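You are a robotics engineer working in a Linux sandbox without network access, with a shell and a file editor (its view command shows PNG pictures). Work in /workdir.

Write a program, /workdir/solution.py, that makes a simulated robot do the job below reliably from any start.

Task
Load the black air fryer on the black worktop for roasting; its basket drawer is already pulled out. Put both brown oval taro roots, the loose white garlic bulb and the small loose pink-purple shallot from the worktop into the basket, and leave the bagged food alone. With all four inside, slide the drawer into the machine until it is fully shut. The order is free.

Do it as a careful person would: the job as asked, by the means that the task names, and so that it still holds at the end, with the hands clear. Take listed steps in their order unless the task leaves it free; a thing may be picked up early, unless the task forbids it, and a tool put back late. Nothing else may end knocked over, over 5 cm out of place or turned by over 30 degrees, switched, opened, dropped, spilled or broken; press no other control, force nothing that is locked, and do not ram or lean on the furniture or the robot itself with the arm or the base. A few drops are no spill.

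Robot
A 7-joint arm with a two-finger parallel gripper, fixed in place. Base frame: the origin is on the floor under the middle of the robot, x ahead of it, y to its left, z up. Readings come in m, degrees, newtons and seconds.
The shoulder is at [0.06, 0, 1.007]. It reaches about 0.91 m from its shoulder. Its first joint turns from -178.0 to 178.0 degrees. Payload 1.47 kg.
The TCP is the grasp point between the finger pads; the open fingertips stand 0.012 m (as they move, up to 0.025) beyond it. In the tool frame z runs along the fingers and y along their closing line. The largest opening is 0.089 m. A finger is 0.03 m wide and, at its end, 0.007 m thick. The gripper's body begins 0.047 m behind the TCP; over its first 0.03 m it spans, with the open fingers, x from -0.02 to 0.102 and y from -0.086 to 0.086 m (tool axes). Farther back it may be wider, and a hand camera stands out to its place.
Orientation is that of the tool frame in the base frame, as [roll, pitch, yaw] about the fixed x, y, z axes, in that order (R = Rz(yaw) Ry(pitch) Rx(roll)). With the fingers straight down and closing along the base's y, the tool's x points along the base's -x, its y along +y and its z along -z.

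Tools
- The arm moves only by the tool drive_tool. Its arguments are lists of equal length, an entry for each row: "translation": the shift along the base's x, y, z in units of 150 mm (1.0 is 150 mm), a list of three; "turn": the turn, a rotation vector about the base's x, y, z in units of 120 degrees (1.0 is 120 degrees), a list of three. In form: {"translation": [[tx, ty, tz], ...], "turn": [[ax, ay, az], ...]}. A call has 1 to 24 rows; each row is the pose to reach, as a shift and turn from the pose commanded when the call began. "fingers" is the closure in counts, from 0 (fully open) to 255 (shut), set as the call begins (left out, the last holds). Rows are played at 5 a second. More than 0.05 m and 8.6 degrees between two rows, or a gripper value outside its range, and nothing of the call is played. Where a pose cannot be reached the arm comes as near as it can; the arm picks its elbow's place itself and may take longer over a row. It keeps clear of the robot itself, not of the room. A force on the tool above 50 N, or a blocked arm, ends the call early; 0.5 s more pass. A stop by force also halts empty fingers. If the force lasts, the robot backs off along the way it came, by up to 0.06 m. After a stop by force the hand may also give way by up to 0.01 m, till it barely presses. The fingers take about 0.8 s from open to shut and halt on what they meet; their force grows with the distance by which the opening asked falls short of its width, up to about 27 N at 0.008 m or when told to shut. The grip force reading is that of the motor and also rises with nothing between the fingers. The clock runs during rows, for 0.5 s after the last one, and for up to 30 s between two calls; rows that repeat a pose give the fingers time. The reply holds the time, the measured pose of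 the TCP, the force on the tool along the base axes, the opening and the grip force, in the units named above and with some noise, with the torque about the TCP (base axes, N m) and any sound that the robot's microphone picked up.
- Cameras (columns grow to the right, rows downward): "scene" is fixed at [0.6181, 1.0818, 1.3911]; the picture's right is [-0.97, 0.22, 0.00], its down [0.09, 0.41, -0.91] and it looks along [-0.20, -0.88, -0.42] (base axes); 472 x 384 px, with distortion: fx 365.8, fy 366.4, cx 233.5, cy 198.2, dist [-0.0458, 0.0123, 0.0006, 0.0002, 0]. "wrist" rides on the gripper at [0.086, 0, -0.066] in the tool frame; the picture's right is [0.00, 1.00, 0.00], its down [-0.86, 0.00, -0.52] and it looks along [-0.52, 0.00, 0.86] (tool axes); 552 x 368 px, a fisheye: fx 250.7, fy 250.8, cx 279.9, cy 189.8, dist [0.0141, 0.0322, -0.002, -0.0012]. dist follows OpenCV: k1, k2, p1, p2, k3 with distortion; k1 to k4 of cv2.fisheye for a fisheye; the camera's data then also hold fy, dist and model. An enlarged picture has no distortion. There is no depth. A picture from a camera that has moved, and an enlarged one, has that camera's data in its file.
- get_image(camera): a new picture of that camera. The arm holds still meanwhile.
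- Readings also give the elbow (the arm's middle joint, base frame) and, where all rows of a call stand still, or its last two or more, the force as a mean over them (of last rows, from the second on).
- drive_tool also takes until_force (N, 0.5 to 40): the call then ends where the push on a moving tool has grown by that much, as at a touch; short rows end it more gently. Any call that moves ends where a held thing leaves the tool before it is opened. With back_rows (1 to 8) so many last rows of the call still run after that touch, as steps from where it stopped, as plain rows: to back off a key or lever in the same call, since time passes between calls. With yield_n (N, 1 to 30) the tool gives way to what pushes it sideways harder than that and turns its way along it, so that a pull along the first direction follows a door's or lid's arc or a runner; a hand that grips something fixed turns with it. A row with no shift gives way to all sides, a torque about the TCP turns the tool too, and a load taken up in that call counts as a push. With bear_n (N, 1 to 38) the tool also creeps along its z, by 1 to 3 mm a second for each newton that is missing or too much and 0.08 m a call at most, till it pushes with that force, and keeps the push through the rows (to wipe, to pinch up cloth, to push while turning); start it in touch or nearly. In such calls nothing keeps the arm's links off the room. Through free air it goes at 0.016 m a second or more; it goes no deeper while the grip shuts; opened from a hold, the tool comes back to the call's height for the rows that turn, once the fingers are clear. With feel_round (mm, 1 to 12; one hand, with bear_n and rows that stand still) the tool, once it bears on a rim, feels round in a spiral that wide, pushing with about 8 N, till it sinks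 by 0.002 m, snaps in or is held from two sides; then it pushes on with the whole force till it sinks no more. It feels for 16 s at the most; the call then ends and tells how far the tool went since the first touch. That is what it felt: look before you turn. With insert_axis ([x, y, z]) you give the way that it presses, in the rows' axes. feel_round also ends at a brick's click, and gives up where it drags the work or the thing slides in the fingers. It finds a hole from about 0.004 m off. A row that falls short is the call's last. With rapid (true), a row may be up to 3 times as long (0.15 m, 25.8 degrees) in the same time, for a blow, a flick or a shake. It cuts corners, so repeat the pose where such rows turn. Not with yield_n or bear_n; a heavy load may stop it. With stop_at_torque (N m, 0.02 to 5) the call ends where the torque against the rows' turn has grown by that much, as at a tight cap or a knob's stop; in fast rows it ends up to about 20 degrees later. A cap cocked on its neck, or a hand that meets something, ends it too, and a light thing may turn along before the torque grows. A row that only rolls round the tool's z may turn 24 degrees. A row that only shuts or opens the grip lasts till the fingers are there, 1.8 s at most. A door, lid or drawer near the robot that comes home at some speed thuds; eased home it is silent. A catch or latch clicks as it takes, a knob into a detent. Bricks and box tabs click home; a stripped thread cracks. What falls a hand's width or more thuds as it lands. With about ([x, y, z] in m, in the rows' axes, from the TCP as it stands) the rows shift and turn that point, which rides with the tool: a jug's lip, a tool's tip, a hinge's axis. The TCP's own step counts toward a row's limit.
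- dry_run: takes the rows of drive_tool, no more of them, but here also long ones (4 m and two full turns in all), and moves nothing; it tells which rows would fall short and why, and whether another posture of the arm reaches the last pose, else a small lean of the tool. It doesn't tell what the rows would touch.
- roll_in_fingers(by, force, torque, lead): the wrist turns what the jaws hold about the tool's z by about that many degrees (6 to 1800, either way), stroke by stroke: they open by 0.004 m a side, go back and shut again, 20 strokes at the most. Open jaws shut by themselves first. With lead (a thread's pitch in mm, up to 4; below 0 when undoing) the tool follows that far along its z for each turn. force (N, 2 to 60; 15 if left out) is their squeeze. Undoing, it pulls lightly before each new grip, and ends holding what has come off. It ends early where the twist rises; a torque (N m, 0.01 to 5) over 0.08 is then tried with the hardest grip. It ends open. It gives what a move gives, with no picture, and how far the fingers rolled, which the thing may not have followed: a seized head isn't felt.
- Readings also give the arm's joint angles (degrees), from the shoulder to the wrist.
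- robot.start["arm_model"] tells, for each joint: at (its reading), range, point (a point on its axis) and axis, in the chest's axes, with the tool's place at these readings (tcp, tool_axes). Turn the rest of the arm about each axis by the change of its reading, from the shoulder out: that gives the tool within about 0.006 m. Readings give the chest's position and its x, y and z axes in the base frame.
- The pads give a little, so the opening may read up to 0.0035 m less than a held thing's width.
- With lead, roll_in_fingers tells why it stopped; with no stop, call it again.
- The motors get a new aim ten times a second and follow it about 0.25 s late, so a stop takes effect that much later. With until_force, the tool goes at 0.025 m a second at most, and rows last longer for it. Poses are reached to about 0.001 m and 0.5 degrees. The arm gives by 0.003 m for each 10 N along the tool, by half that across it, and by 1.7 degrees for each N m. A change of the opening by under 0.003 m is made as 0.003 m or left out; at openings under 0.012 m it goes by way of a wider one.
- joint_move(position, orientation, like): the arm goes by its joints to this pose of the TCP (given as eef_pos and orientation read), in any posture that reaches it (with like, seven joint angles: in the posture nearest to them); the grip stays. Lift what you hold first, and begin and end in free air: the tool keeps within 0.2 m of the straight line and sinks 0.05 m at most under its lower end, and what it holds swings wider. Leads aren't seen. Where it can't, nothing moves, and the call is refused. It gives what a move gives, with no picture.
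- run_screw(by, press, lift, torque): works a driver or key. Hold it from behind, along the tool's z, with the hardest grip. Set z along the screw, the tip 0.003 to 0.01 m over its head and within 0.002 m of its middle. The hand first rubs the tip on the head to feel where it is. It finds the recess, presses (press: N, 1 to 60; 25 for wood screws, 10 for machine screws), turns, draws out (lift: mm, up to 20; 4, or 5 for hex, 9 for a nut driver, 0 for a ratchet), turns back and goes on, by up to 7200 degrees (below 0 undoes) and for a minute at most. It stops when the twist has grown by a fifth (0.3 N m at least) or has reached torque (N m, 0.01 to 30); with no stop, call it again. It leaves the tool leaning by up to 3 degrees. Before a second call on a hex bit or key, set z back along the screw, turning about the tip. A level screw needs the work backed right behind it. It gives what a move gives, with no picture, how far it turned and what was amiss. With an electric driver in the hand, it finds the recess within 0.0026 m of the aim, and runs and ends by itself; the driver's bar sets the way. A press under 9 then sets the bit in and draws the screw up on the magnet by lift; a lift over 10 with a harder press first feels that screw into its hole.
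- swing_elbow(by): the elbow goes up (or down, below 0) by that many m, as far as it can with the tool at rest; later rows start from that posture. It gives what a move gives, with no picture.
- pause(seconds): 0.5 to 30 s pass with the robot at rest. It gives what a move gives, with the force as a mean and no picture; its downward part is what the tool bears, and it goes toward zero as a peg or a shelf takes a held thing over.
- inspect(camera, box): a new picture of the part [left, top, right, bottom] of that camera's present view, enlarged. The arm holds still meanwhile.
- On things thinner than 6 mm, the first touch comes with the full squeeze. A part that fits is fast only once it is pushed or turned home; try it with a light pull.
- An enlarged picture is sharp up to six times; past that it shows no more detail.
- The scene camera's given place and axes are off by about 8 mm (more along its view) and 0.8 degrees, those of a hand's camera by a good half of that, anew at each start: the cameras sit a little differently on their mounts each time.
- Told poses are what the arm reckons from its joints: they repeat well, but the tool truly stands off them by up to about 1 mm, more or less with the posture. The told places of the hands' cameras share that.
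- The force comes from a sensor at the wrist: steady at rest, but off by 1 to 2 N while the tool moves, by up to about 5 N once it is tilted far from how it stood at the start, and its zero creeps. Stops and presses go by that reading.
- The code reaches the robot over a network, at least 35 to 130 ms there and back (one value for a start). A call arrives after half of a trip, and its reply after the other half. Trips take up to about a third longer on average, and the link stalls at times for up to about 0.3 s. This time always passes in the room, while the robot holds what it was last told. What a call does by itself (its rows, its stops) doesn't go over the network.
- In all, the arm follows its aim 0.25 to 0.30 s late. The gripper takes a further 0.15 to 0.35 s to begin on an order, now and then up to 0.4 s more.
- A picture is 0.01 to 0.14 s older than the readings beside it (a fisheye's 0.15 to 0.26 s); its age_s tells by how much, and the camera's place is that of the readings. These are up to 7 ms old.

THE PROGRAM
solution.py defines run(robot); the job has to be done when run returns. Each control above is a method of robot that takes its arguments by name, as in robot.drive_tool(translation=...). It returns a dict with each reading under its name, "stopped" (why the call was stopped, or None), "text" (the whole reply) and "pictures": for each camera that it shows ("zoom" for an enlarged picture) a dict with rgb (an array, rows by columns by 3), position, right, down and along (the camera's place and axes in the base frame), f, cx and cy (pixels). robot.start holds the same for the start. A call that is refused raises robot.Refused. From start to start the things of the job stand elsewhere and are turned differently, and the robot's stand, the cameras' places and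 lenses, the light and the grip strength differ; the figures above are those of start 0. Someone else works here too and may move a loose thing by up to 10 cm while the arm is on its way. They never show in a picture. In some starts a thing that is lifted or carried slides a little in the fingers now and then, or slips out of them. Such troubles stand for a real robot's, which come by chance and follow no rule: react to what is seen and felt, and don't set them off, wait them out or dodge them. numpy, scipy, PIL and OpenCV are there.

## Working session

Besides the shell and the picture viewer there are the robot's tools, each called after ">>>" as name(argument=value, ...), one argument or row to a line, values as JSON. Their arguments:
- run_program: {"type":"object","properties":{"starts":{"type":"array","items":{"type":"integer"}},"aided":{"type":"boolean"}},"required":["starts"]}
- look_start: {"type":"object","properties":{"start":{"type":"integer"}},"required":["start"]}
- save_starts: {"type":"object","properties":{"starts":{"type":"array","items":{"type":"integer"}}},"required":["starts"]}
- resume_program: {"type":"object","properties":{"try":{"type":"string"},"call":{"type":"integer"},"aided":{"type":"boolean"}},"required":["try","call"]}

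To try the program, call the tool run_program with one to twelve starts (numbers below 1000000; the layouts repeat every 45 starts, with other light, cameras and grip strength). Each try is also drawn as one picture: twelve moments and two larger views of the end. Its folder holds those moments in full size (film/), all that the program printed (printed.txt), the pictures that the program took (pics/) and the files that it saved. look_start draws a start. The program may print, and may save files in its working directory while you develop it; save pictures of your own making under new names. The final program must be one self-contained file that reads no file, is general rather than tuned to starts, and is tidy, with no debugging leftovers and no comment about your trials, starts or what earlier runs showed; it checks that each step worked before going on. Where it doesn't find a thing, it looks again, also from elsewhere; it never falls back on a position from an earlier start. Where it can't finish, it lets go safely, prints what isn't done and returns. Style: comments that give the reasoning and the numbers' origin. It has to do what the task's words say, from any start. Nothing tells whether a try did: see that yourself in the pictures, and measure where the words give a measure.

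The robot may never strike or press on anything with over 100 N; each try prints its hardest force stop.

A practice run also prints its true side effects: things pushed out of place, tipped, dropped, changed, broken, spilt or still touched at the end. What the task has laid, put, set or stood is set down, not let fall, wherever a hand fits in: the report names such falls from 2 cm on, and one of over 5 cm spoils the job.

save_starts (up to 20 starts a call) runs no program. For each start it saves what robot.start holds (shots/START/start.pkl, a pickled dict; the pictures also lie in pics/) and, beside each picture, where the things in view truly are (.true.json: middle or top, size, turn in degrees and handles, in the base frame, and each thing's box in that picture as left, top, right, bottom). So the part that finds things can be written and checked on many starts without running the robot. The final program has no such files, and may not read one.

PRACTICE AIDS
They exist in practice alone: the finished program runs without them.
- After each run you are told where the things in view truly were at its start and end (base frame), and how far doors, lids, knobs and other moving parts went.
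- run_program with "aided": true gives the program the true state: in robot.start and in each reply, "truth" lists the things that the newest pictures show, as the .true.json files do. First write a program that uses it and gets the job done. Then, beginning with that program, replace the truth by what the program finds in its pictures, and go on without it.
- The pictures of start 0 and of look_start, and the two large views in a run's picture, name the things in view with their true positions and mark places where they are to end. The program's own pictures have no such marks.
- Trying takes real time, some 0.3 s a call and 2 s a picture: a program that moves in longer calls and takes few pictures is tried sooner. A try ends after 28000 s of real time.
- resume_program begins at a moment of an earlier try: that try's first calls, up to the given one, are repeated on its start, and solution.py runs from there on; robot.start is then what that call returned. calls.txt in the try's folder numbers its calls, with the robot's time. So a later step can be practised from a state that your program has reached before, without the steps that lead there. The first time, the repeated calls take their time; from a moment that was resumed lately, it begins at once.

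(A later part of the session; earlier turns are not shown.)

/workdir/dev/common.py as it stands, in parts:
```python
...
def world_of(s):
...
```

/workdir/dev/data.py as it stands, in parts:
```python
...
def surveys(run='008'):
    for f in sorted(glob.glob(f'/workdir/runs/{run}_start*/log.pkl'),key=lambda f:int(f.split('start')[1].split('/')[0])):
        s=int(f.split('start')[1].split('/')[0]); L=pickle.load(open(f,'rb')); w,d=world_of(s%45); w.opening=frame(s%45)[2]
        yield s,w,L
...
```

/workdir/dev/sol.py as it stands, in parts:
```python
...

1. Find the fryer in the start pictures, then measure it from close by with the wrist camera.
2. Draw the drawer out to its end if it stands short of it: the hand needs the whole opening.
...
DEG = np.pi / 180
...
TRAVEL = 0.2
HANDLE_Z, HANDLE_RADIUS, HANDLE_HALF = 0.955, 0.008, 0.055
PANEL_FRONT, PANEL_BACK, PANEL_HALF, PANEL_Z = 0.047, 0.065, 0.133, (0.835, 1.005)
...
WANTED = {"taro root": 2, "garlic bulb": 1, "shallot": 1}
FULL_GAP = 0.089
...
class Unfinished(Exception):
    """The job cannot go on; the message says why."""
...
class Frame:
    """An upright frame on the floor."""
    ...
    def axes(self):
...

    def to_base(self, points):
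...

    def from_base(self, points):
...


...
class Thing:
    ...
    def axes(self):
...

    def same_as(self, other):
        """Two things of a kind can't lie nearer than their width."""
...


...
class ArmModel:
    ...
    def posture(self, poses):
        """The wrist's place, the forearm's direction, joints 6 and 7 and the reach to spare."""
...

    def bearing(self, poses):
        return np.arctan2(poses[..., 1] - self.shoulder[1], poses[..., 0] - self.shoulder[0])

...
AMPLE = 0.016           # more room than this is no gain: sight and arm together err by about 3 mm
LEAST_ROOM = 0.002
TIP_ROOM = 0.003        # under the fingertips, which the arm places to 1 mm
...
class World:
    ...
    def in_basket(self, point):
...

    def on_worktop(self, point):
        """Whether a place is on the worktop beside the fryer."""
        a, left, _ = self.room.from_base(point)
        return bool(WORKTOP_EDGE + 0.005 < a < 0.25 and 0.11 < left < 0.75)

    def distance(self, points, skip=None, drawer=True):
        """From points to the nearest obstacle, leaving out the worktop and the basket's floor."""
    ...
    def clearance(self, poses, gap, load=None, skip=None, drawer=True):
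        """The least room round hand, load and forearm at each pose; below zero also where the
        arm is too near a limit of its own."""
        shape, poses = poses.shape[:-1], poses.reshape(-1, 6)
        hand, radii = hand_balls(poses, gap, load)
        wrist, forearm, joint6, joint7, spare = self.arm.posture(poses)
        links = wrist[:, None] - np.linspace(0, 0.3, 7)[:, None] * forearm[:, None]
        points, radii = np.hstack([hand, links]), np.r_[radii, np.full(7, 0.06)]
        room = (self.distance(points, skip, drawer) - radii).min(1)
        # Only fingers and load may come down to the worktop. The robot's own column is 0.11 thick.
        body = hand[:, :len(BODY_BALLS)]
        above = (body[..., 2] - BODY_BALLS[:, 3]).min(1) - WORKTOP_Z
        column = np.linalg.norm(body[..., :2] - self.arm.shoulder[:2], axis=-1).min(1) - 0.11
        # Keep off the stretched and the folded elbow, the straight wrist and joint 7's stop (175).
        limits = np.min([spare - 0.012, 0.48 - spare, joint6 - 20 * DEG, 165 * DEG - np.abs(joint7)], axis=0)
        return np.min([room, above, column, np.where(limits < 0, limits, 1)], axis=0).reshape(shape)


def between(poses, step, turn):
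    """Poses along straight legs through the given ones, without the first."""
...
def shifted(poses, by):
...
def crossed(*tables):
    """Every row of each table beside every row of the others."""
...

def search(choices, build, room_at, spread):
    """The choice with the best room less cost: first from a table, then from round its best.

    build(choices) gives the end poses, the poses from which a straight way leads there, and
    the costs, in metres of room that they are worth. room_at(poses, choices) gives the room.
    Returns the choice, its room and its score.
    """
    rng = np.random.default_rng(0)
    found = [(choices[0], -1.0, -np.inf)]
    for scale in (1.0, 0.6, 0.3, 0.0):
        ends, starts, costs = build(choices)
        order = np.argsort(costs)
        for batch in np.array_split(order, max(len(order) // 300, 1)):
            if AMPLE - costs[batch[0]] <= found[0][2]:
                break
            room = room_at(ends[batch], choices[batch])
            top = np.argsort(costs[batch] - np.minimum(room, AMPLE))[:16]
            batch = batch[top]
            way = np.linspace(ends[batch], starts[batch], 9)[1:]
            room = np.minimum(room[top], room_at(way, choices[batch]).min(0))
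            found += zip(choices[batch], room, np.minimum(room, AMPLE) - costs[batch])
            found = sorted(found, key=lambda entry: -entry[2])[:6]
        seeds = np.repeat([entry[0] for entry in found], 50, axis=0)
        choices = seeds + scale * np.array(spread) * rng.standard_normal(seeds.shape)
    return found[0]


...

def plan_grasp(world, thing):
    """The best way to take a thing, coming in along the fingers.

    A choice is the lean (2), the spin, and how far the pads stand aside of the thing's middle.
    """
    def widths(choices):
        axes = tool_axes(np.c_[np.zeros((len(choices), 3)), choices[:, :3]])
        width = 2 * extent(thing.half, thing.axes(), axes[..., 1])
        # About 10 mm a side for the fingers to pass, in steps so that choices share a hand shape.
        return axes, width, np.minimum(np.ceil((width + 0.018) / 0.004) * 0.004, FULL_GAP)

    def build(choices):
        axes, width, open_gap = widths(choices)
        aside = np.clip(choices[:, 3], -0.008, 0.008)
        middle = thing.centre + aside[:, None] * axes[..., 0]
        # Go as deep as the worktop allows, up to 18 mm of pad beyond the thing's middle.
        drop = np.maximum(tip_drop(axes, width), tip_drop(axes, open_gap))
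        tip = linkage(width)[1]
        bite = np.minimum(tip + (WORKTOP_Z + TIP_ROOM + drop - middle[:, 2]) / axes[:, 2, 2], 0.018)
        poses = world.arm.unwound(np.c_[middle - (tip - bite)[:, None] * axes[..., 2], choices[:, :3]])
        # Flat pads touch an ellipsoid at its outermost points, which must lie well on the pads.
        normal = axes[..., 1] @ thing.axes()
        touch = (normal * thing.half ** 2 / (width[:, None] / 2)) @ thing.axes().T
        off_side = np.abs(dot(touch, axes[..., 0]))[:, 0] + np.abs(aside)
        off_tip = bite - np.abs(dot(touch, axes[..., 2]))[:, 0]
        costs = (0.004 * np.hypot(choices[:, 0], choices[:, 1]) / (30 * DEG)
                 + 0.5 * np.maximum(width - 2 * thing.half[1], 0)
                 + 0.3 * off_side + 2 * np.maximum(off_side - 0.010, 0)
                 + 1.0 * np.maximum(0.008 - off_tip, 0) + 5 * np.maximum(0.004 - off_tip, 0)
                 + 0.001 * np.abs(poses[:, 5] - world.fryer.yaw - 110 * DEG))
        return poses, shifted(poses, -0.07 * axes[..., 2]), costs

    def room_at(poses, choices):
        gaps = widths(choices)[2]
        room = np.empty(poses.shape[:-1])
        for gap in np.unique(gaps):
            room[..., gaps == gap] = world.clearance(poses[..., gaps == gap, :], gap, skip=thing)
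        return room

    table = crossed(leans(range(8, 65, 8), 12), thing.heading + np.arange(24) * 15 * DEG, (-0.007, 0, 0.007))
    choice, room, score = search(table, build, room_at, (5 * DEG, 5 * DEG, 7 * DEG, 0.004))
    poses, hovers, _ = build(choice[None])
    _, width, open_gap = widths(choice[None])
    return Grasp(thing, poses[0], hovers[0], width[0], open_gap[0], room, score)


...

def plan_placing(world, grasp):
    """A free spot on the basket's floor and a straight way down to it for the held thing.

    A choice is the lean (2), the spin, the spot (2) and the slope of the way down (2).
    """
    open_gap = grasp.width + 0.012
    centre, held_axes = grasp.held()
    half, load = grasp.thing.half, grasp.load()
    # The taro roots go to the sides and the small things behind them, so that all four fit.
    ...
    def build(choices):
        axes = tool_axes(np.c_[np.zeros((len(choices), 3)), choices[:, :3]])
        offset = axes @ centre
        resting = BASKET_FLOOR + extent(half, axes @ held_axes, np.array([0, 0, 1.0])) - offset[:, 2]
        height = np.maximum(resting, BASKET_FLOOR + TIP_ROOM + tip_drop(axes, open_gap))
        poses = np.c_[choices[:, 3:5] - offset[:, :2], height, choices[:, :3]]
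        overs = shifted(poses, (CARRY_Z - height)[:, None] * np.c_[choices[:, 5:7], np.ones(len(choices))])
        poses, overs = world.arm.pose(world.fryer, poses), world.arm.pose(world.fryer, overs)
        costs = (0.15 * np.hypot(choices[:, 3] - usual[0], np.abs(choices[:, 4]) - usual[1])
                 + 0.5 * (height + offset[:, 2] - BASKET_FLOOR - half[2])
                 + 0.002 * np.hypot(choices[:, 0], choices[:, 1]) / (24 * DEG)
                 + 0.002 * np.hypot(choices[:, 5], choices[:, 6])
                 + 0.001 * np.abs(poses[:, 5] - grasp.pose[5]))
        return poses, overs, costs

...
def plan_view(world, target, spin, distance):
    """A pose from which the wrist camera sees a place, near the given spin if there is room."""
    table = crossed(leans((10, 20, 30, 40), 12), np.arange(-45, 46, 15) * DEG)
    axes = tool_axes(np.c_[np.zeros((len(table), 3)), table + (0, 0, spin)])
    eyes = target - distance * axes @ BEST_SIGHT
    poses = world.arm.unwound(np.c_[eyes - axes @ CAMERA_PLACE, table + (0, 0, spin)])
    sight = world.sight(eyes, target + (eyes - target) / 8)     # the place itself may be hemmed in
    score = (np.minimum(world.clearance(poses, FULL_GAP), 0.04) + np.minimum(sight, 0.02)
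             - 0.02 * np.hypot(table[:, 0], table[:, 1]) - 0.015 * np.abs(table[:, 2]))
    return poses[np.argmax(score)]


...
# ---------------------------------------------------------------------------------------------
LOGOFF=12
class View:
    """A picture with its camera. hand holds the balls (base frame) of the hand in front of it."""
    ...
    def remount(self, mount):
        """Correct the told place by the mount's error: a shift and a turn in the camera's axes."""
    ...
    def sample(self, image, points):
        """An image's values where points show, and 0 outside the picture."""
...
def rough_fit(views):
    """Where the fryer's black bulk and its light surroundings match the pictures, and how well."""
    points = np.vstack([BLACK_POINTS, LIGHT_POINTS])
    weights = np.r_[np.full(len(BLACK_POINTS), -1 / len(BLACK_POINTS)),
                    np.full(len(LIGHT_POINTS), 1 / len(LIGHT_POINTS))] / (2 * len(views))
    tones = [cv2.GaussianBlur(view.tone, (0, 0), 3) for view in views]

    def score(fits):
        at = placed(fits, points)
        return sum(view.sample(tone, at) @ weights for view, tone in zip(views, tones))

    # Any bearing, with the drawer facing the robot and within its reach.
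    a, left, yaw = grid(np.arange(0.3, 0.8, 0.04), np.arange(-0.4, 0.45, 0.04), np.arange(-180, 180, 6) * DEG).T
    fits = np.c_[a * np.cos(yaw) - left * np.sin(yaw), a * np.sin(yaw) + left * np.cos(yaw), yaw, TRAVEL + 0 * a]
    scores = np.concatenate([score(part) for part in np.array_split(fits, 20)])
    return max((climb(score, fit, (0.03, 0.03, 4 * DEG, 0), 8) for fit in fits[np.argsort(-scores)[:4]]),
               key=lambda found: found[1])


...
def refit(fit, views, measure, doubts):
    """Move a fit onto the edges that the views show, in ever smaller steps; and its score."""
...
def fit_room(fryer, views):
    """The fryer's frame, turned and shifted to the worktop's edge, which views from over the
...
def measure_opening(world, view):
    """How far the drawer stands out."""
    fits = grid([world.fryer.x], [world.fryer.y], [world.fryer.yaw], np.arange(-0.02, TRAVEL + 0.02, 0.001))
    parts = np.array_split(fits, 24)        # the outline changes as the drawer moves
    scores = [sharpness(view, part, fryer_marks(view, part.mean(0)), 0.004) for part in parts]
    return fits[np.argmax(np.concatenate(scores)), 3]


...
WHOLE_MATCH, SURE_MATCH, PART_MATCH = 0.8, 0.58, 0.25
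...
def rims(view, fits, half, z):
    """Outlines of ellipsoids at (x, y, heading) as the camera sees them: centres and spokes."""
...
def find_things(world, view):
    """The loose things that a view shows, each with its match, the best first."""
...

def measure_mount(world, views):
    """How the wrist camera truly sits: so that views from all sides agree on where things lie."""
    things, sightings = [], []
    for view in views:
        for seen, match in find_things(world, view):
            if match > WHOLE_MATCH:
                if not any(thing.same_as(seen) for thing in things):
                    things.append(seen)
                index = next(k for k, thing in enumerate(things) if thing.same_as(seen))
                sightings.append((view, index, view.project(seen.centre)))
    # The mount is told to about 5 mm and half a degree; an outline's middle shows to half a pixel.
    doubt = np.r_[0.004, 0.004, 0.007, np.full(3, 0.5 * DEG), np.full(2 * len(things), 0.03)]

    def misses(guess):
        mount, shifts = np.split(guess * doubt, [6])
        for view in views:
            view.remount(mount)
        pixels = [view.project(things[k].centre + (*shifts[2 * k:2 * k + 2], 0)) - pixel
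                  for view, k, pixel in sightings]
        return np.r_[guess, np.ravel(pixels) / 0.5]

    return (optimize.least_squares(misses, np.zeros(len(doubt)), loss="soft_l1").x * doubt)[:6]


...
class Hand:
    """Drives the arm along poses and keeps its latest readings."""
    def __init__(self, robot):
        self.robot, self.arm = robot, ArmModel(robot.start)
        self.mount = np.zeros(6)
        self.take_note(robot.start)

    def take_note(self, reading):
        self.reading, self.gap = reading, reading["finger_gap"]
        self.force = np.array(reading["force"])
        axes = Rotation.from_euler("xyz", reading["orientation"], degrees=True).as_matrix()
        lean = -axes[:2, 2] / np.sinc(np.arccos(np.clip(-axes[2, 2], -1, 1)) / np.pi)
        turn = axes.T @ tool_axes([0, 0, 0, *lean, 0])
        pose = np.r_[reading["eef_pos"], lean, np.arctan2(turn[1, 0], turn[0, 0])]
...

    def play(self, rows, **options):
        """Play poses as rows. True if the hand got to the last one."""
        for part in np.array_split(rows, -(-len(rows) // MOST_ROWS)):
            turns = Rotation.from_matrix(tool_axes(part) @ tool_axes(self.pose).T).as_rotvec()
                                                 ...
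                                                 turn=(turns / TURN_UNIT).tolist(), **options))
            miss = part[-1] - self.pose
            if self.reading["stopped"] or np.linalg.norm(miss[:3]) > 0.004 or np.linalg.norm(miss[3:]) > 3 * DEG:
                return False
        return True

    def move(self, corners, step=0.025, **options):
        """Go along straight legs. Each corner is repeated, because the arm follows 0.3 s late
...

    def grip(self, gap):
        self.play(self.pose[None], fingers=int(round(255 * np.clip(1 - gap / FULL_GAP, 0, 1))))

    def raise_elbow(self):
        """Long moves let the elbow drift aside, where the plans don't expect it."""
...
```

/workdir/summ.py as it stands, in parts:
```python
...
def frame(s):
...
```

```bash
cd /workdir && python - <<'EOF'
s=open('dev/p2_plan.py').read()
s=s.replace("wrist, forearm, joint6, joint7, spare = self.arm.posture(poses)","wrist, forearm, joint6, _, spare = self.arm.posture(poses)")
s=s.replace('''        # Keep off the stretched and the folded elbow, the straight wrist and joint 7's stop (175).
        limits = np.min([spare - 0.012, 0.48 - spare, joint6 - 20 * DEG, 165 * DEG - np.abs(joint7)], axis=0)''','''        # Keep off the stretched and the folded elbow and the straight wrist.
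        limits = np.min([spare - 0.012, 0.48 - spare, joint6 - 20 * DEG], axis=0)''')
s=s.replace('''                 + 0.001 * np.abs(poses[:, 5] - world.fryer.yaw - 110 * DEG))
''','''                 + 0.001 * np.abs(poses[:, 5] - world.fryer.yaw - 110 * DEG) + world.arm.overwound(poses))
        for pose in failed:
            costs += 0.01 * np.exp(-np.sum((poses[:, 3:] - pose[3:]) ** 2, axis=1) / (20 * DEG) ** 2)
''')
s=s.replace('''def plan_grasp(world, thing):
    """The best way to take a thing, coming in along the fingers.
''','''def plan_grasp(world, thing, failed=(), like=None):
    """The best way to take a thing, coming in along the fingers: unlike the poses that have
    failed, and close to an earlier grasp if one is given.
''')
s=s.replace('''    choice, room, score = search(table, build, room_at, (5 * DEG, 5 * DEG, 7 * DEG, 0.004))
''','''    if like:
        table = crossed([like.pose[3:]], (-0.007, -0.003, 0, 0.003, 0.007))
    choice, room, score = search(table, build, room_at, (5 * DEG, 5 * DEG, 7 * DEG, 0.004))
''')
s=s.replace('''                 + 0.001 * np.abs(poses[:, 5] - grasp.pose[5]))''','''                 + 0.001 * np.abs(poses[:, 5] - grasp.pose[5]) + world.arm.overwound(poses))''')
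s=s.replace('''- 0.015 * np.abs(table[:, 2]))''','''- 0.015 * np.abs(table[:, 2]) - world.arm.overwound(poses))''')
s=s.replace('''    def on_worktop(self, point):''','''    def loose(self):
        return [thing for thing in self.things if not self.in_basket(thing.centre)]

    def lacking(self, things):
        """The kinds that these things lack to make up the job's four."""
        return [kind for kind, count in WANTED.items() for _ in range(count - sum(t.kind == kind for t in things))]

    def on_worktop(self, point):''')
open('dev/p2_plan.py','w').write(s)

s=open('dev/p1_model.py').read()
s=s.replace('''    def bearing(self, poses):''','''    def overwound(self, poses):
        """By how much joint 7 comes nearer than 10 degrees to its stop."""
        return np.maximum(np.abs(self.posture(poses)[3]) - 165 * DEG, 0)

    def bearing(self, poses):''')
open('dev/p1_model.py','w').write(s)

s=open('dev/p3_see.py').read()
s=s.replace("LOGOFF=12\n","").replace("LOGOFF","12")
open('dev/p3_see.py','w').write(s)

s=open('dev/p4_find.py').read()
s=s.replace('''    """How far the drawer stands out."""''','''    """How far the drawer stands out. Highlights run beside its edges, so it takes a clearly
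    better match to believe that it has moved."""''')
s=s.replace('''    return fits[np.argmax(np.concatenate(scores)), 3]''','''    return fits[np.argmax(np.concatenate(scores) - np.minimum(4 * np.abs(fits[:, 3] - world.opening), 0.06)), 3]''')
open('dev/p4_find.py','w').write(s)

s=open('dev/p5_things.py').read()
i=s.index('def measure_mount')
s=s[:i]+'''def in_sight(world, view, thing):
    """Whether a view would show a thing that lies where it is believed to."""
    centres, spokes = rims(view, np.r_[thing.centre[:2], thing.heading][None], thing.half, thing.centre[2])
    line = np.linspace(view.position, thing.centre, 48)
    return view.sample(view.open_view, centres + spokes).mean() > 0.9 and world.distance(line, thing).min() > 0.008


def things_after(world, view):
    """What is known of the things after a view. Someone may have moved any of them."""
    found, shown, hidden = find_things(world, view), [], []
    for thing in world.things:
        seen, match = next((entry for entry in found if entry[0].same_as(thing)), (None, 0))
        if match > PART_MATCH:
            # A part of an outline tells that a thing is still there, but hardly just where.
            moved = match > SURE_MATCH and np.linalg.norm(seen.centre - thing.centre) > 0.006
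            shown.append(seen if moved or match > WHOLE_MATCH - 0.1 else thing)
        elif not in_sight(world, view, thing):
            hidden.append(thing)
    known = []
    for thing in shown + [seen for seen, match in found if match > SURE_MATCH] + hidden:
        if thing.kind in world.lacking(known) and not any(thing.same_as(other) for other in known):
            known.append(thing)
    return known


'''+s[i:]
open('dev/p5_things.py','w').write(s)

s=open('dev/p6_hand.py').read()
s=s.replace('''    def grip(self, gap):''','''    def feel(self, corners, force):
        """Go slowly along straight legs, and stop where the push has grown by force (N). The
        last 20 mm go at 10 mm a second, because a stop takes a quarter of a second to act."""
        rows = between([self.pose, *corners], 0.001, 0.5 * DEG)[::-1]
        return self.play(np.vstack([rows[:20:2], rows[20::5]])[::-1], until_force=force)

    def grip(self, gap):''')
s=s.replace('''        self.force = np.array(reading["force"])
''','')
open('dev/p6_hand.py','w').write(s)
EOF
cat > dev/p7_job.py <<'EOF'
# ---------------------------------------------------------------------------------------------
# The job. Poses are given in the fryer's frame.
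# ---------------------------------------------------------------------------------------------
# From here the handle shows against the black panel, and both dials between the fingers.
FRONT_VIEW = (-0.21, 0.10, 1.12, -33 * DEG, 0, 160 * DEG)
BASKET_VIEWS = [(-0.08, 0.02, 1.10, 0, 0, 140 * DEG), (-0.07, 0.00, 1.10, 0, 0, 80 * DEG)]
# The place looked at, the spin and the camera's distance. The first three look from three sides,
# which gives the camera's mount away; the others look into the corners.
WORKTOP_VIEWS = [((0.04, 0.33, 0.84), 160 * DEG, 0.34), ((0.04, 0.36, 0.84), 80 * DEG, 0.28),
                 ((0.04, 0.33, 0.84), -20 * DEG, 0.28), ((0.08, 0.18, 0.84), 130 * DEG, 0.24),
                 ((0.08, 0.56, 0.84), 180 * DEG, 0.26), ((0.16, 0.36, 0.84), 180 * DEG, 0.24)]
# At this spin the camera and the hand's wide side stay clear of the housing.
DRAWER_SPIN = 130 * DEG
FRYER_MATCH = 0.17      # the fryer's edges give 0.24 or more
TOUCH = 4               # N; the reading is off by up to 2 N while the hand moves
EMPTY_GAP = 0.012       # half the smallest thing's width
MOST_FETCHES = 14


class Job:
    def __init__(self, robot):
        self.hand = Hand(robot)
        self.world = None
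        self.doubt = 0.025      # how far off the world may be known
        self.grasp = None       # by which a thing is held
        self.failed = []        # grasp poses that didn't work

    # ----- Getting about and looking -----
    def local(self, pose):
        return self.hand.arm.pose(self.world.fryer, pose)

    def go(self, goal):
        """Go to a pose in the open, feeling the way where it is tight. True on arrival."""
        load, skip = (self.grasp.load(), self.grasp.thing) if self.grasp else (None, None)
        route, room = plan_route(self.world, self.hand.pose, goal, self.hand.gap, load, skip)
        if room > self.doubt:
            return self.hand.move(route)
        return self.hand.feel(route, 2 * TOUCH)     # turning the hand shifts the force reading

    def view_from(self, pose):
        self.go(pose)
        self.hand.raise_elbow()
        return self.hand.view()

    def worktop_view(self, target, spin, distance):
        room = self.world.room
        return self.view_from(plan_view(self.world, room.to_base(target), room.yaw + spin, distance))

    def note(self, view):
        self.world.things = things_after(self.world, view)

    def believe(self, fit):
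        self.world = World(self.hand.arm, Frame(*fit[:3]), Frame(*fit[:3]), min(fit[3], TRAVEL))

    def find_fryer(self):
        """Its fit, and the view from the front that bears it out."""
        robot = self.hand.robot
        views = [View(robot.start["pictures"]["scene"]), self.hand.view(robot.start)]
        fit = rough_fit(views)
        for _ in range(5):
            self.believe(fit)
            front = self.view_from(self.local(FRONT_VIEW))
            close, match = refit(fit, [front], contrast, (0.03, 0.015, 0.008, 0.004))
            if match < FRYER_MATCH:
                views += [front, View(robot.get_image(camera="scene")["pictures"]["scene"])]
                fit = rough_fit(views)
            elif np.linalg.norm(close[:2] - fit[:2]) > 0.03:
                fit = close
            else:
                return close, front
        raise Unfinished("the air fryer wasn't found")

    def survey(self):
        fit, front = self.find_fryer()
        self.believe(fit)
        above = self.view_from(self.local(BASKET_VIEWS[0]))
        tops = [self.worktop_view(*view) for view in WORKTOP_VIEWS[:3]]
        views = [front, above, *tops]
        self.hand.mount = measure_mount(self.world, views)
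        for view in views:
            view.remount(self.hand.mount)
        fit, _ = refit(fit, [front], contrast, (0.008, 0.004))
        fit, _ = refit(fit, [front, above], sharpness, (0.004, 0.002, 0.001))
        self.believe(fit)
        self.world.room = fit_room(self.world.fryer, tops[1:])
        self.set_opening(fit[3])
        self.doubt = 0.005
        for view in views[1:]:
            self.note(view)

    def look_round(self):
        """Look over the worktop, and from further places for as long as a thing is missing."""
        for view in WORKTOP_VIEWS:
            self.note(self.worktop_view(*view))
            if not self.world.lacking(self.world.things):
                return
        self.look_into_basket()

    def look_into_basket(self):
        for pose in BASKET_VIEWS:
            view = self.view_from(self.local(pose))
            if pose is BASKET_VIEWS[0]:
                self.set_opening(measure_opening(self.world, view))
            self.note(view)
            if not self.world.lacking(self.world.things):
                return

    # ----- The drawer -----
    def set_opening(self, opening, at_stop=False):
        """The panel's place is seen better than the housing's. So where the drawer is at its
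        stop, or seems to be beyond it, it is the housing that is taken to be off."""
        self.world.opening = TRAVEL if at_stop else min(opening, TRAVEL)
        x, y, _ = self.world.fryer.to_base((self.world.opening - opening, 0, 0))
        self.world.fryer = Frame(x, y, self.world.fryer.yaw)

    def draw_out(self):
        """Hook the shut fingers behind the panel's top and draw the drawer to its stop."""
        def behind(opening, z):     # the fingers touch the panel when the TCP is 16 mm behind it
            return self.local((PANEL_BACK + 0.016 - opening, 0, z, 0, 0, DRAWER_SPIN))

        clear = self.world.opening - 0.014
        self.hand.grip(0)
        if self.go(behind(clear, 1.06)) and self.hand.feel([behind(clear, PANEL_Z[1])], TOUCH):
            for force in (TOUCH, 3 * TOUCH):
                self.hand.feel([behind(TRAVEL + 0.015, PANEL_Z[1])], force)
                reached = PANEL_BACK + 0.016 - self.world.fryer.from_base(self.hand.pose[:3])[0]
                if reached > TRAVEL - 0.012:
                    break
            self.world.opening = min(reached, TRAVEL)
            self.hand.move([behind(reached - 0.012, PANEL_Z[1]), behind(reached - 0.012, 1.06)], 0.012)
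        self.hand.grip(FULL_GAP)
        opening = measure_opening(self.world, self.view_from(self.local(BASKET_VIEWS[0])))
        self.set_opening(opening, opening > TRAVEL - 0.012)

    def push_home(self):
        """Push the handle's bar with the shut fingers. True if the drawer ran against its end."""
        def before(opening, lean):  # the fingers touch the bar when the TCP is 26 mm before its middle
            return self.local((-0.026 - opening, 0, HANDLE_Z + 0.005, -lean, 0, DRAWER_SPIN))

        # Near the housing the wrist leans back, away from the dials.
        opening, lean = self.world.opening, 15 * DEG
        first = before(opening + 0.02, np.interp(opening, (0.05, TRAVEL), (lean, 0)))
        self.hand.grip(0)
        if not self.go(first):
            return False
        # A catch may take up to 40 N. Push only as hard as it takes to hear it click.
        clicked = False
        for force in (12, 25, 38):
            on_the_way = [before(0.05, lean)] if opening > 0.06 else []
            self.hand.feel([*on_the_way, before(-0.018, lean)], force)
            clicked = clicked or "click" in self.hand.sounds
            opening = -0.026 - self.world.fryer.from_base(self.hand.pose[:3])[0]
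            if clicked and opening < 0.012:
                break
        stopped = bool(self.hand.reading["stopped"])
        self.world.opening = max(opening, 0)
        self.hand.move([before(opening + 0.05, lean)], 0.012)
        return stopped and opening < 0.012

    def shut(self):
        self.world.things = []      # they go with the drawer
        for _ in range(3):
            home = self.push_home()
            self.hand.grip(FULL_GAP)
            self.world.opening = max(measure_opening(self.world, self.view_from(self.local(FRONT_VIEW))), 0)
            if home and self.world.opening < 0.015:
                return
        raise Unfinished("the drawer doesn't stay shut")

    # ----- The things -----
    def aim(self, grasp):
        """Go to just before a grasp and mend it by a look from there. None if the thing has gone."""
        for _ in range(3):
            self.hand.grip(grasp.open_gap)
            self.note(self.view_from(grasp.hover))
            thing = next((thing for thing in self.world.loose() if thing.same_as(grasp.thing)), None)
            if thing is None:
                return None
            mended = plan_grasp(self.world, thing, self.failed, grasp)
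            if mended.room < min(grasp.room, 0.005):
                mended = max(mended, plan_grasp(self.world, thing, self.failed), key=lambda plan: plan.score)
            if np.linalg.norm(mended.hover[:3] - self.hand.pose[:3]) < 0.035:
                return mended
            grasp = mended
        return None

    def take(self, grasp):
        """Pick a thing up. True if it is held, clear of the worktop."""
        grasp = self.aim(grasp)
        if grasp is None or grasp.room < LEAST_ROOM:
            return False
        self.hand.grip(grasp.open_gap)
        if not self.go(grasp.hover):
            self.failed.append(grasp.pose)
            return False
        self.hand.feel([grasp.pose], TOUCH)
        if np.linalg.norm(self.hand.pose[:3] - grasp.pose[:3]) < 0.004:
            self.hand.grip(0)
            if max(grasp.width - 0.014, EMPTY_GAP) < self.hand.gap < grasp.width + 0.010:
                self.grasp = replace(grasp, pose=self.hand.pose, width=self.hand.gap + 0.002)
                self.hand.move([grasp.hover], 0.012)
                return self.holds()
            self.hand.grip(grasp.open_gap)
        self.failed.append(grasp.pose)
        self.hand.move([grasp.hover], 0.012)
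        return False

    def holds(self):
        """Whether the thing is still in the fingers. If it isn't, where it lies is unknown."""
        if self.hand.reading["stopped"]:
            self.hand.grip(0)       # a thing that slips ends the call before the fingers have closed up
        if self.hand.gap < EMPTY_GAP:
            print(f"The {self.grasp.thing.kind} slipped out of the fingers.")
            self.forget()
        return self.grasp is not None

    def forget(self):
        self.world.things = [thing for thing in self.world.things if thing is not self.grasp.thing]
        self.grasp = None

    def set_down(self, over, pose, open_gap):
        """Lower the held thing till it touches, and let it go there. True if it is out of the hand."""
        arrived = self.go(over)
        if not self.holds():
            return True
        if not arrived:
            return False
        self.hand.feel([pose, shifted(pose, (0, 0, -TIP_ROOM - 0.002))], TOUCH - 1)
        # It may have slid a little in the fingers; a touch higher up is on something else.
        if self.holds() and self.hand.pose[2] < pose[2] + 0.018:
            self.hand.grip(open_gap)
            self.forget()
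        self.hand.move([over], 0.015)
        return self.grasp is None or not self.holds()

    def put_in_basket(self):
        for _ in range(3):
            placing = plan_placing(self.world, self.grasp, self.failed)
            if placing.room < LEAST_ROOM:
                break
            if self.set_down(placing.over, placing.pose, placing.open_gap):
                return
            self.failed.append(placing.pose)
        self.put_back()

    def put_back(self):
        if not self.set_down(self.grasp.hover, self.grasp.pose, self.grasp.open_gap):
            raise Unfinished(f"the {self.grasp.thing.kind} can't be set down")

    def load(self):
        """Fetch the things, the easiest first: each one gone leaves more room for the next."""
        for _ in range(MOST_FETCHES):
            if self.world.opening < TRAVEL - 0.01:
                self.draw_out()
            self.look_round()
            if not self.world.loose():
                break
            grasps = [plan_grasp(self.world, thing, self.failed) for thing in self.world.loose()]
            grasp = max(grasps, key=lambda plan: plan.score)
            if grasp.room < LEAST_ROOM:
                break
            held = self.take(grasp)
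            if held:
                self.put_in_basket()
            self.hand.grip(FULL_GAP)
            if held:
                self.look_into_basket()
                if not self.outside():
                    return
        if self.outside():
            raise Unfinished("not in the basket: " + ", ".join(self.outside()) + "; the drawer is left open")

    def outside(self):
        return self.world.lacking([thing for thing in self.world.things if self.world.in_basket(thing.centre)])


def run(robot):
    job = Job(robot)
    try:
        job.survey()
        job.load()
        job.shut()
        print("Done: the four things are in the basket and the drawer is shut.")
    except (Unfinished, robot.Refused) as trouble:
        print(f"Not done: {trouble}")
EOF
python - <<'EOF'
import os; os.chdir('/workdir')
s=open('dev/p4_find.py').read()
s=s.replace('''    """Where the fryer's black bulk and its light surroundings match the pictures, and how well."""''','''    """Where the fryer's black bulk and its light surroundings match the pictures best."""''')
s=s.replace("               key=lambda found: found[1])\n","               key=lambda found: found[1])[0]\n")
open('dev/p4_find.py','w').write(s)
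s=open('dev/p2_plan.py').read()
s=s.replace("def plan_placing(world, grasp):","def plan_placing(world, grasp, failed=()):")
s=s.replace('''grasp.pose[5]) + world.arm.overwound(poses))
''','''grasp.pose[5]) + world.arm.overwound(poses) + likeness_to(failed, poses))
''')
s=s.replace('''110 * DEG) + world.arm.overwound(poses))
        for pose in failed:
            costs += 0.01 * np.exp(-np.sum((poses[:, 3:] - pose[3:]) ** 2, axis=1) / (20 * DEG) ** 2)
''','''110 * DEG)
                 + world.arm.overwound(poses) + likeness_to(failed, poses))
''')
s=s.replace('''def search(choices''','''def likeness_to(failed, poses):
    """A cost for poses within about 30 mm and 20 degrees of one that has failed."""
    near = np.repeat((0.03, 20 * DEG), 3)
    return sum(0.012 * np.exp(-np.sum(((poses - pose) / near) ** 2, axis=1)) for pose in failed)


def search(choices''')
s=s.replace("likeness_to","retry_cost")
s=s.replace("LEAST_ROOM = 0.002","LEAST_ROOM = -0.002     # the shapes are generous, and the hand feels its way where it is tight")
open('dev/p2_plan.py','w').write(s)
s=open('dev/p6_hand.py').read()
s=s.replace('''        self.mount = np.zeros(6)
''','''        self.mount, self.sounds = np.zeros(6), ""
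''')
s=s.replace('''        """Play poses as rows. True if the hand got to the last one."""
''','''        """Play poses as rows, and keep what was heard. True if the hand got to the last one."""
        self.sounds = ""
''')
s=s.replace('''            miss = part[-1] - self.pose
''','''            self.sounds += self.reading.get("heard", "")
            miss = part[-1] - self.pose
''')
open('dev/p6_hand.py','w').write(s)
EOF
cat > dev/debug.py <<'EOF'


# ===== practice only =====
import pickle as _pk, time as _tm
np.set_printoptions(suppress=True, precision=1, linewidth=250)
_LOG = []; _J = []
def _p(*a):
    print(f"[{_J[0].hand.reading['t']:.0f}]" if _J else '', *a)
def _loc(p):
    w = _J[0].world
    if w is None: return p[:3] * 1000
    q = w.fryer.from_base(p[:3]) * 1000
    return q if len(p) == 3 else np.r_[q, np.array(p[3:5]) @ w.fryer.axes()[:2, :2] / DEG, (p[5] - w.fryer.yaw) / DEG].round(0)
def _wrap(cls, name, after):
    f = getattr(cls, name)
    def g(*a, **k):
        r = f(*a, **k); after(r, *a, **k); return r
    setattr(cls, name, g)
_wrap(Job, '__init__', lambda r, s, robot: (_J.clear(), _J.append(s), _LOG.clear()))
def _play(r, h, rows, **o):
    if not r and h.reading is not None:
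        rd = h.reading
        _p('  short', o, 'at', _loc(h.pose), 'goal', _loc(rows[-1]), 'F', rd['force'], 'gap', rd['finger_gap'], rd['stopped'], h.sounds, [k for k in rd if 'reach' in k])
    elif h.sounds: _p('  heard', h.sounds, _loc(h.pose))
_wrap(Hand, 'play', _play)
_wrap(Hand, 'view', lambda v, h, reply=None: _LOG.append(dict(t=h.reading['t'], picture=v.picture, hand=v.hand, pose=h.pose, mount=h.mount, gap=h.gap, world=_w(), truth=h.reading.get('truth'))))
def _w():
    w = _J[0].world if _J else None
    return w and dict(fryer=(w.fryer.x, w.fryer.y, w.fryer.yaw), room=(w.room.x, w.room.y, w.room.yaw), opening=w.opening, things=[(t.kind, t.centre, t.heading) for t in w.things])
def _things(w): return ' '.join(f"{t.kind[0]}{'B' if w.in_basket(t.centre) else ''}({t.centre[0]*1000:.0f},{t.centre[1]*1000:.0f})" for t in w.things)
_wrap(Job, 'note', lambda r, j, v: _p(f'  view{len(_LOG)-1}', _things(j.world), f'open {j.world.opening:.3f}'))
_wrap(Job, 'survey', lambda r, j: _p('survey', np.r_[j.world.fryer.x * 1000, j.world.fryer.y * 1000, j.world.fryer.yaw / DEG], 'room', np.r_[j.world.room.x * 1000, j.world.room.y * 1000, j.world.room.yaw / DEG], round(j.world.opening, 3), 'mount', j.hand.mount[:3] * 1000, j.hand.mount[3:] / DEG))
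_wrap(Job, 'aim', lambda g, j, g0: _p('aim', g0.thing.kind, f'room0 {g0.room*1000:.0f}', g and f'room {g.room*1000:.0f} width {g.width*1000:.0f} pose {_loc(g.pose)} moved {(g.thing.centre-g0.thing.centre)[:2]*1000}'))
_wrap(Job, 'take', lambda r, j, g: _p('take', r, 'gap', j.hand.gap))
_wrap(Job, 'set_down', lambda r, j, over, pose, gap: _p('set_down', r, _loc(pose)))
_wrap(Job, 'draw_out', lambda r, j: _p('draw_out', j.world.opening, np.r_[j.world.fryer.x * 1000, j.world.fryer.y * 1000]))
_wrap(Job, 'push_home', lambda r, j: _p('push_home', r, j.world.opening))
_wrap(Job, 'shut', lambda r, j: _p('shut', j.world.opening))
_plan_route = plan_route
def plan_route(*a, **k):
    r = _plan_route(*a, **k)
    if r[1] < _J[0].doubt: _p(f'  tight route {r[1]*1000:.0f} to', _loc(a[2]))
    return r
_run = run
def run(robot):
    try: _run(robot)
    finally:
        _p('end'); _pk.dump(_LOG, open('log.pkl', 'wb'))
EOF
cat > mk.sh <<'EOF'
#!/bin/bash
cd /workdir && python dev/common.py && if [ "$1" = final ]; then cp dev/sol.py solution.py; else cat dev/sol.py dev/debug.py > solution.py; fi && python -m pyflakes solution.py 2>/dev/null; python -c "import ast;ast.parse(open('/workdir/solution.py').read())"; wc -l solution.py
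EOF
chmod +x mk.sh; ./mk.sh
cat > dev/tviews2.py <<'EOF'
from data import *
np.set_printoptions(suppress=True,precision=0,linewidth=220)
R=[]
for s in range(45):
    w,d=world_of(s); w.opening=frame(s)[2]
    P=[w.arm.pose(w.fryer,p) for p in [FRONT_VIEW,BASKET_VIEWS[0]]]+[plan_view(w,w.room.to_base(t),w.room.yaw+sp,di) for t,sp,di in WORKTOP_VIEWS]+[w.arm.pose(w.fryer,BASKET_VIEWS[1])]
    r=[w.clearance(p[None],FULL_GAP)[0]-w.arm.overwound(p[None])[0] for p in P]+[plan_route(w,a,b,FULL_GAP)[1] for a,b in zip(P[:-1],P[1:])]
    push=w.arm.pose(w.fryer,np.array([[-.246,0,.96,0,0,DRAWER_SPIN],[-.076,0,.96,-15*DEG,0,DRAWER_SPIN],[-.026,0,.96,-15*DEG,0,DRAWER_SPIN]]))
    pull=w.arm.pose(w.fryer,np.array([[.095-w.opening,0,1.06,0,0,DRAWER_SPIN],[.095-w.opening,0,1.005,0,0,DRAWER_SPIN],[-.134,0,1.005,0,0,DRAWER_SPIN]]))
    r+=[w.clearance(between(q,.01,.1),0,drawer=False).min()-w.arm.overwound(q).max() for q in (push,pull)]
    R.append(r)
R=np.array(R)*1000; print(R.min(0),R.argmin(0),np.median(R,0),sep='\n')
EOF
python dev/tviews2.py
```

```text
1339 solution.py
[69. 41. 53. 42. 47. 49. 38. 38. 31. 41. 30. 42. 30. 28. 37. 33. 26. 31. 18.]
[18 36 18 18  5  9 11  0  0 36 18 18 18  5 11 18  0  0 36]
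[115.  41.  92.  72.  78.  50.  72.  38.  31.  41.  41.  72.  57.  48.  51.  37.  26.  31.  75.]
```

>>> run_program(
  starts=[0,36],
)

```text
start 0: the program ran to its end; ended at 265 s after 127 calls; force stops 0; side effects: none; picture: runs/010_start0/film.png
truly, at the start (base frame, m): taro root middle [0.543, 0.347, 0.841], turned -30.0 degrees; taro root middle [0.52, 0.473, 0.841], turned -119.0 degrees; garlic bulb middle [0.639, 0.398, 0.837], turned 73.0 degrees; shallot middle [0.521, 0.573, 0.833], turned -141.0 degrees; air fryer drawer middle [0.458, 0.09, 0.911], slid to 0.2 (shut 0.0, open 0.2); air fryer heat dial middle [0.587, 0.142, 1.103], turned to 0.0 degrees (shut 0.0, open 230.0); market bag middle [0.544, 0.217, 1.665], turned -90.0 degrees
truly, at the end (base frame, m): air fryer drawer middle [0.658, 0.09, 0.911], slid to 0.0 (shut 0.0, open 0.2); air fryer heat dial middle [0.587, 0.142, 1.103], turned to 0.0 degrees (shut 0.0, open 230.0); air fryer timer dial middle [0.587, 0.038, 1.103], turned to 0.0 degrees (shut 0.0, open 240.0); air fryer middle [0.749, 0.09, 1.01], turned -90.0 degrees
truly, parts that move: air fryer drawer slides from 0 (shut) to 200 (open) mm: 200 at the start, -0 to 200 on the way, 0 at the end; air fryer heat dial turns from 0 (shut) to 230 (open) degrees: 0 at the start, 0 to 0 on the way, 0 at the end; air fryer timer dial turns from 0 (shut) to 240 (open) degrees: 0 at the start, 0 to 0 on the way, 0 at the end; rice cooker lever slides from 0 (shut) to 16 (open) mm: -0 at the start, -0 to -0 on the way, -0 at the end
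.200
[39]   view8 t(542,350) g(640,397) t(520,476) s(522,575) open 0.200
[39] aim garlic bulb room0 17 room 17 width 46 pose [ 89. 306. 848.  -3.  -1. 110.] moved [ 1.  -1.6]
[51] take True gap 0.0452
[71] set_down True [ -4. -31. 884. -20.   0. 110.]
[77]   view9 t(542,349) gB(555,57) t(520,476) s(522,575) open 0.200
[81]   view10 t(542,350) gB(555,57) t(520,476) s(522,575) open 0.200
[86]   view11 t(543,350) t(522,477) gB(555,57) s(522,575) open 0.200
[86] aim taro root room0 64 room 64 width 46 pose [ -7. 259. 846.   0.   0. 147.] moved [1.1 0.5]
[98] take True gap 0.0452
[122]   short {'until_force': 3} at [ -29.   56.  876.   -3.   -8. -121.] goal [ -29.   56.  870.   -3.   -8. -121.] F [0.4, 0.1, 0.4] gap 0.0447 stopped in row 18: the force on the tool changed by as much as was asked; the commanded pose now lies on the row's line, as far along as the tool got  []
[127] set_down True [ -29.   56.  875.   -3.   -8. -121.]
[140]   view12 gB(555,57) tB(518,159) t(522,477) s(522,575) open 0.200
[146]   view13 gB(556,44) t(521,477) s(522,576) tB(518,159) open 0.200
[153]   view14 t(521,477) s(523,573) gB(556,44) tB(518,159) open 0.200
[153] aim taro root room0 52 room 51 width 46 pose [-30. 385. 846.   0.   0.  55.] moved [0. 0.]
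[165] take True gap 0.0445
[180]   short {'until_force': 3} at [-56. -50. 875.   4.   5.  48.] goal [-55. -50. 870.   5.   5.  48.] F [0.0, -0.3, 0.5] gap 0.0439 stopped in row 17: the force on the tool changed by as much as was asked; the commanded pose now lies on the row's line, as far along as the tool got  []
[185] set_down True [-55. -50. 875.   5.   5.  48.]
[192]   view15 gB(555,57) tB(518,159) tB(489,39) s(523,573) open 0.200
[197]   view16 gB(556,44) tB(489,39) s(522,575) tB(518,159) open 0.200
[204]   view17 s(522,575) gB(556,44) tB(489,39) tB(518,159) open 0.200
[204] aim shallot room0 28 room 28 width 28 pose [-30. 482. 850.  -4.  -6.  57.] moved [0. 0.]
[216] take True gap 0.0281
[235] set_down True [ 19.  31. 883. -20.   0. 150.]
[240]   view18 gB(555,57) tB(489,39) tB(518,159) sB(583,125) open 0.200
[257]   short {'until_force': 12} at [-26.  -0. 960. -15.  -0. 130.] goal [ -8.  -0. 960. -15.   0. 130.] F [-0.5, -0.2, 0.8] gap 0.0 stopped in row 13: the force on the tool changed by as much as was asked; the commanded pose now lies on the row's line, as far along as the tool got click []
[259] push_home True 0.0002988973356559087
[264] shut 0
Done: the four things are in the basket and the drawer is shut.
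[264] end

start 36: the program ran to its end; ended at 279 s after 134 calls; force stops 0; side effects: none; picture: runs/010_start36/film.png
truly, at the start (base frame, m): taro root middle [0.45, 0.323, 0.841], turned -72.0 degrees; air fryer basket top [0.499, 0.142, 0.848], turned -92.0 degrees; taro root middle [0.473, 0.556, 0.841], turned -161.0 degrees; garlic bulb middle [0.423, 0.407, 0.837], turned -45.0 degrees; shallot middle [0.499, 0.477, 0.833], turned -8.0 degrees; air fryer drawer middle [0.417, 0.144, 0.911], slid to 0.1389 (shut 0.0, open 0.2); air fryer heat dial middle [0.486, 0.194, 1.103], turned to 0.0 degrees (shut 0.0, open 230.0); air fryer timer dial middle [0.483, 0.09, 1.103], turned to 0.0 degrees (shut 0.0, open 240.0); market bag middle [0.444, 0.267, 1.665], turned -90.0 degrees; air fryer middle [0.646, 0.138, 1.01], turned -92.0 degrees
truly, at the end (base frame, m): air fryer drawer middle [0.555, 0.14, 0.911], slid to 0.0 (shut 0.0, open 0.2); air fryer heat dial middle [0.486, 0.194, 1.103], turned to 0.0 degrees (shut 0.0, open 230.0); air fryer timer dial middle [0.483, 0.09, 1.103], turned to 0.0 degrees (shut 0.0, open 240.0); air fryer middle [0.646, 0.138, 1.01], turned -92.0 degrees
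truly, parts that move: air fryer drawer slides from 0 (shut) to 200 (open) mm: 138.9 at the start, -0 to 200 on the way, 0 at the end; air fryer heat dial turns from 0 (shut) to 230 (open) degrees: 0 at the start, 0 to 0 on the way, 0 at the end; air fryer timer dial turns from 0 (shut) to 240 (open) degrees: 0 at the start, 0 to 0 on the way, 0 at the end; rice cooker lever slides from 0 (shut) to 16 (open) mm: -0 at the start, -0 to -0 on the way, -0 at the end
changed by as much as was asked; the commanded pose now lies on the row's line, as far along as the tool got  []
[88] set_down True [ 15. -26. 878. -20.  16. 142.]
[90]   tight route 3 to [ -80.   20. 1100.    0.    0.  140.]
[98]   view9 s(497,479) t(448,324) gB(467,116) t(473,556) open 0.200
[103]   view10 s(497,479) t(448,329) t(472,558) gB(467,116) open 0.200
[108]   view11 s(497,479) t(448,328) t(472,558) gB(467,116) open 0.200
[108] aim taro root room0 17 room 17 width 46 pose [ -2. 185. 850.   2.   9. 101.] moved [-0.4 -0.7]
[119] take True gap 0.0459
[137]   short {'until_force': 3} at [ -30.   57.  880.   -2.   -7. -120.] goal [ -30.   57.  874.   -2.   -7. -120.] F [0.2, -0.4, 0.3] gap 0.0464 stopped in row 17: the force on the tool changed by as much as was asked; the commanded pose now lies on the row's line, as far along as the tool got  []
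[141] set_down True [ -30.   57.  879.   -2.   -7. -120.]
[155]   view12 s(497,479) gB(467,115) tB(410,216) t(472,558) open 0.200
[159]   view13 s(497,479) gB(467,115) t(472,558) tB(410,216) open 0.200
[165]   view14 s(496,478) t(471,557) gB(467,115) tB(410,216) open 0.200
[165] aim shallot room0 21 room 21 width 28 pose [ 42. 335. 848.   0.   0. 179.] moved [-0.5 -0.9]
[176] take True gap 0.0275
[194] set_down True [ 23.  35. 886. -23.   5. 222.]
[201]   view15 gB(467,116) tB(410,216) sB(470,191) t(471,557) open 0.200
[206]   view16 gB(467,116) t(472,559) tB(410,216) sB(470,191) open 0.200
[211]   view17 t(472,558) gB(467,116) tB(410,216) sB(470,191) open 0.200
[211] aim taro root room0 29 room 30 width 46 pose [ 16. 414. 847.   0.  -1. 193.] moved [-0.2 -1. ]
[221] take True gap 0.044
[240]   short {'until_force': 3} at [-31. -58. 880. -10.  15.  48.] goal [-31. -58. 879. -10.  16.  48.] F [0.5, 0.2, 1.1] gap 0.044 stopped in row 17: the force on the tool changed by as much as was asked; the commanded pose now lies on the row's line, as far along as the tool got  []
[246] set_down True [-31. -58. 884. -10.  16.  48.]
[254]   view18 gB(467,116) tB(410,216) sB(471,191) tB(417,84) open 0.200
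[271]   short {'until_force': 12} at [-26.  -0. 960. -15.   0. 130.] goal [ -8.  -0. 960. -15.   0. 130.] F [-1.9, -0.4, 0.9] gap 0.0 stopped in row 13: the force on the tool changed by as much as was asked; the commanded pose now lies on the row's line, as far along as the tool got click []
[273] push_home True 0.00010666982322678556
[279] shut 0
Done: the four things are in the basket and the drawer is shut.
[279] end
```

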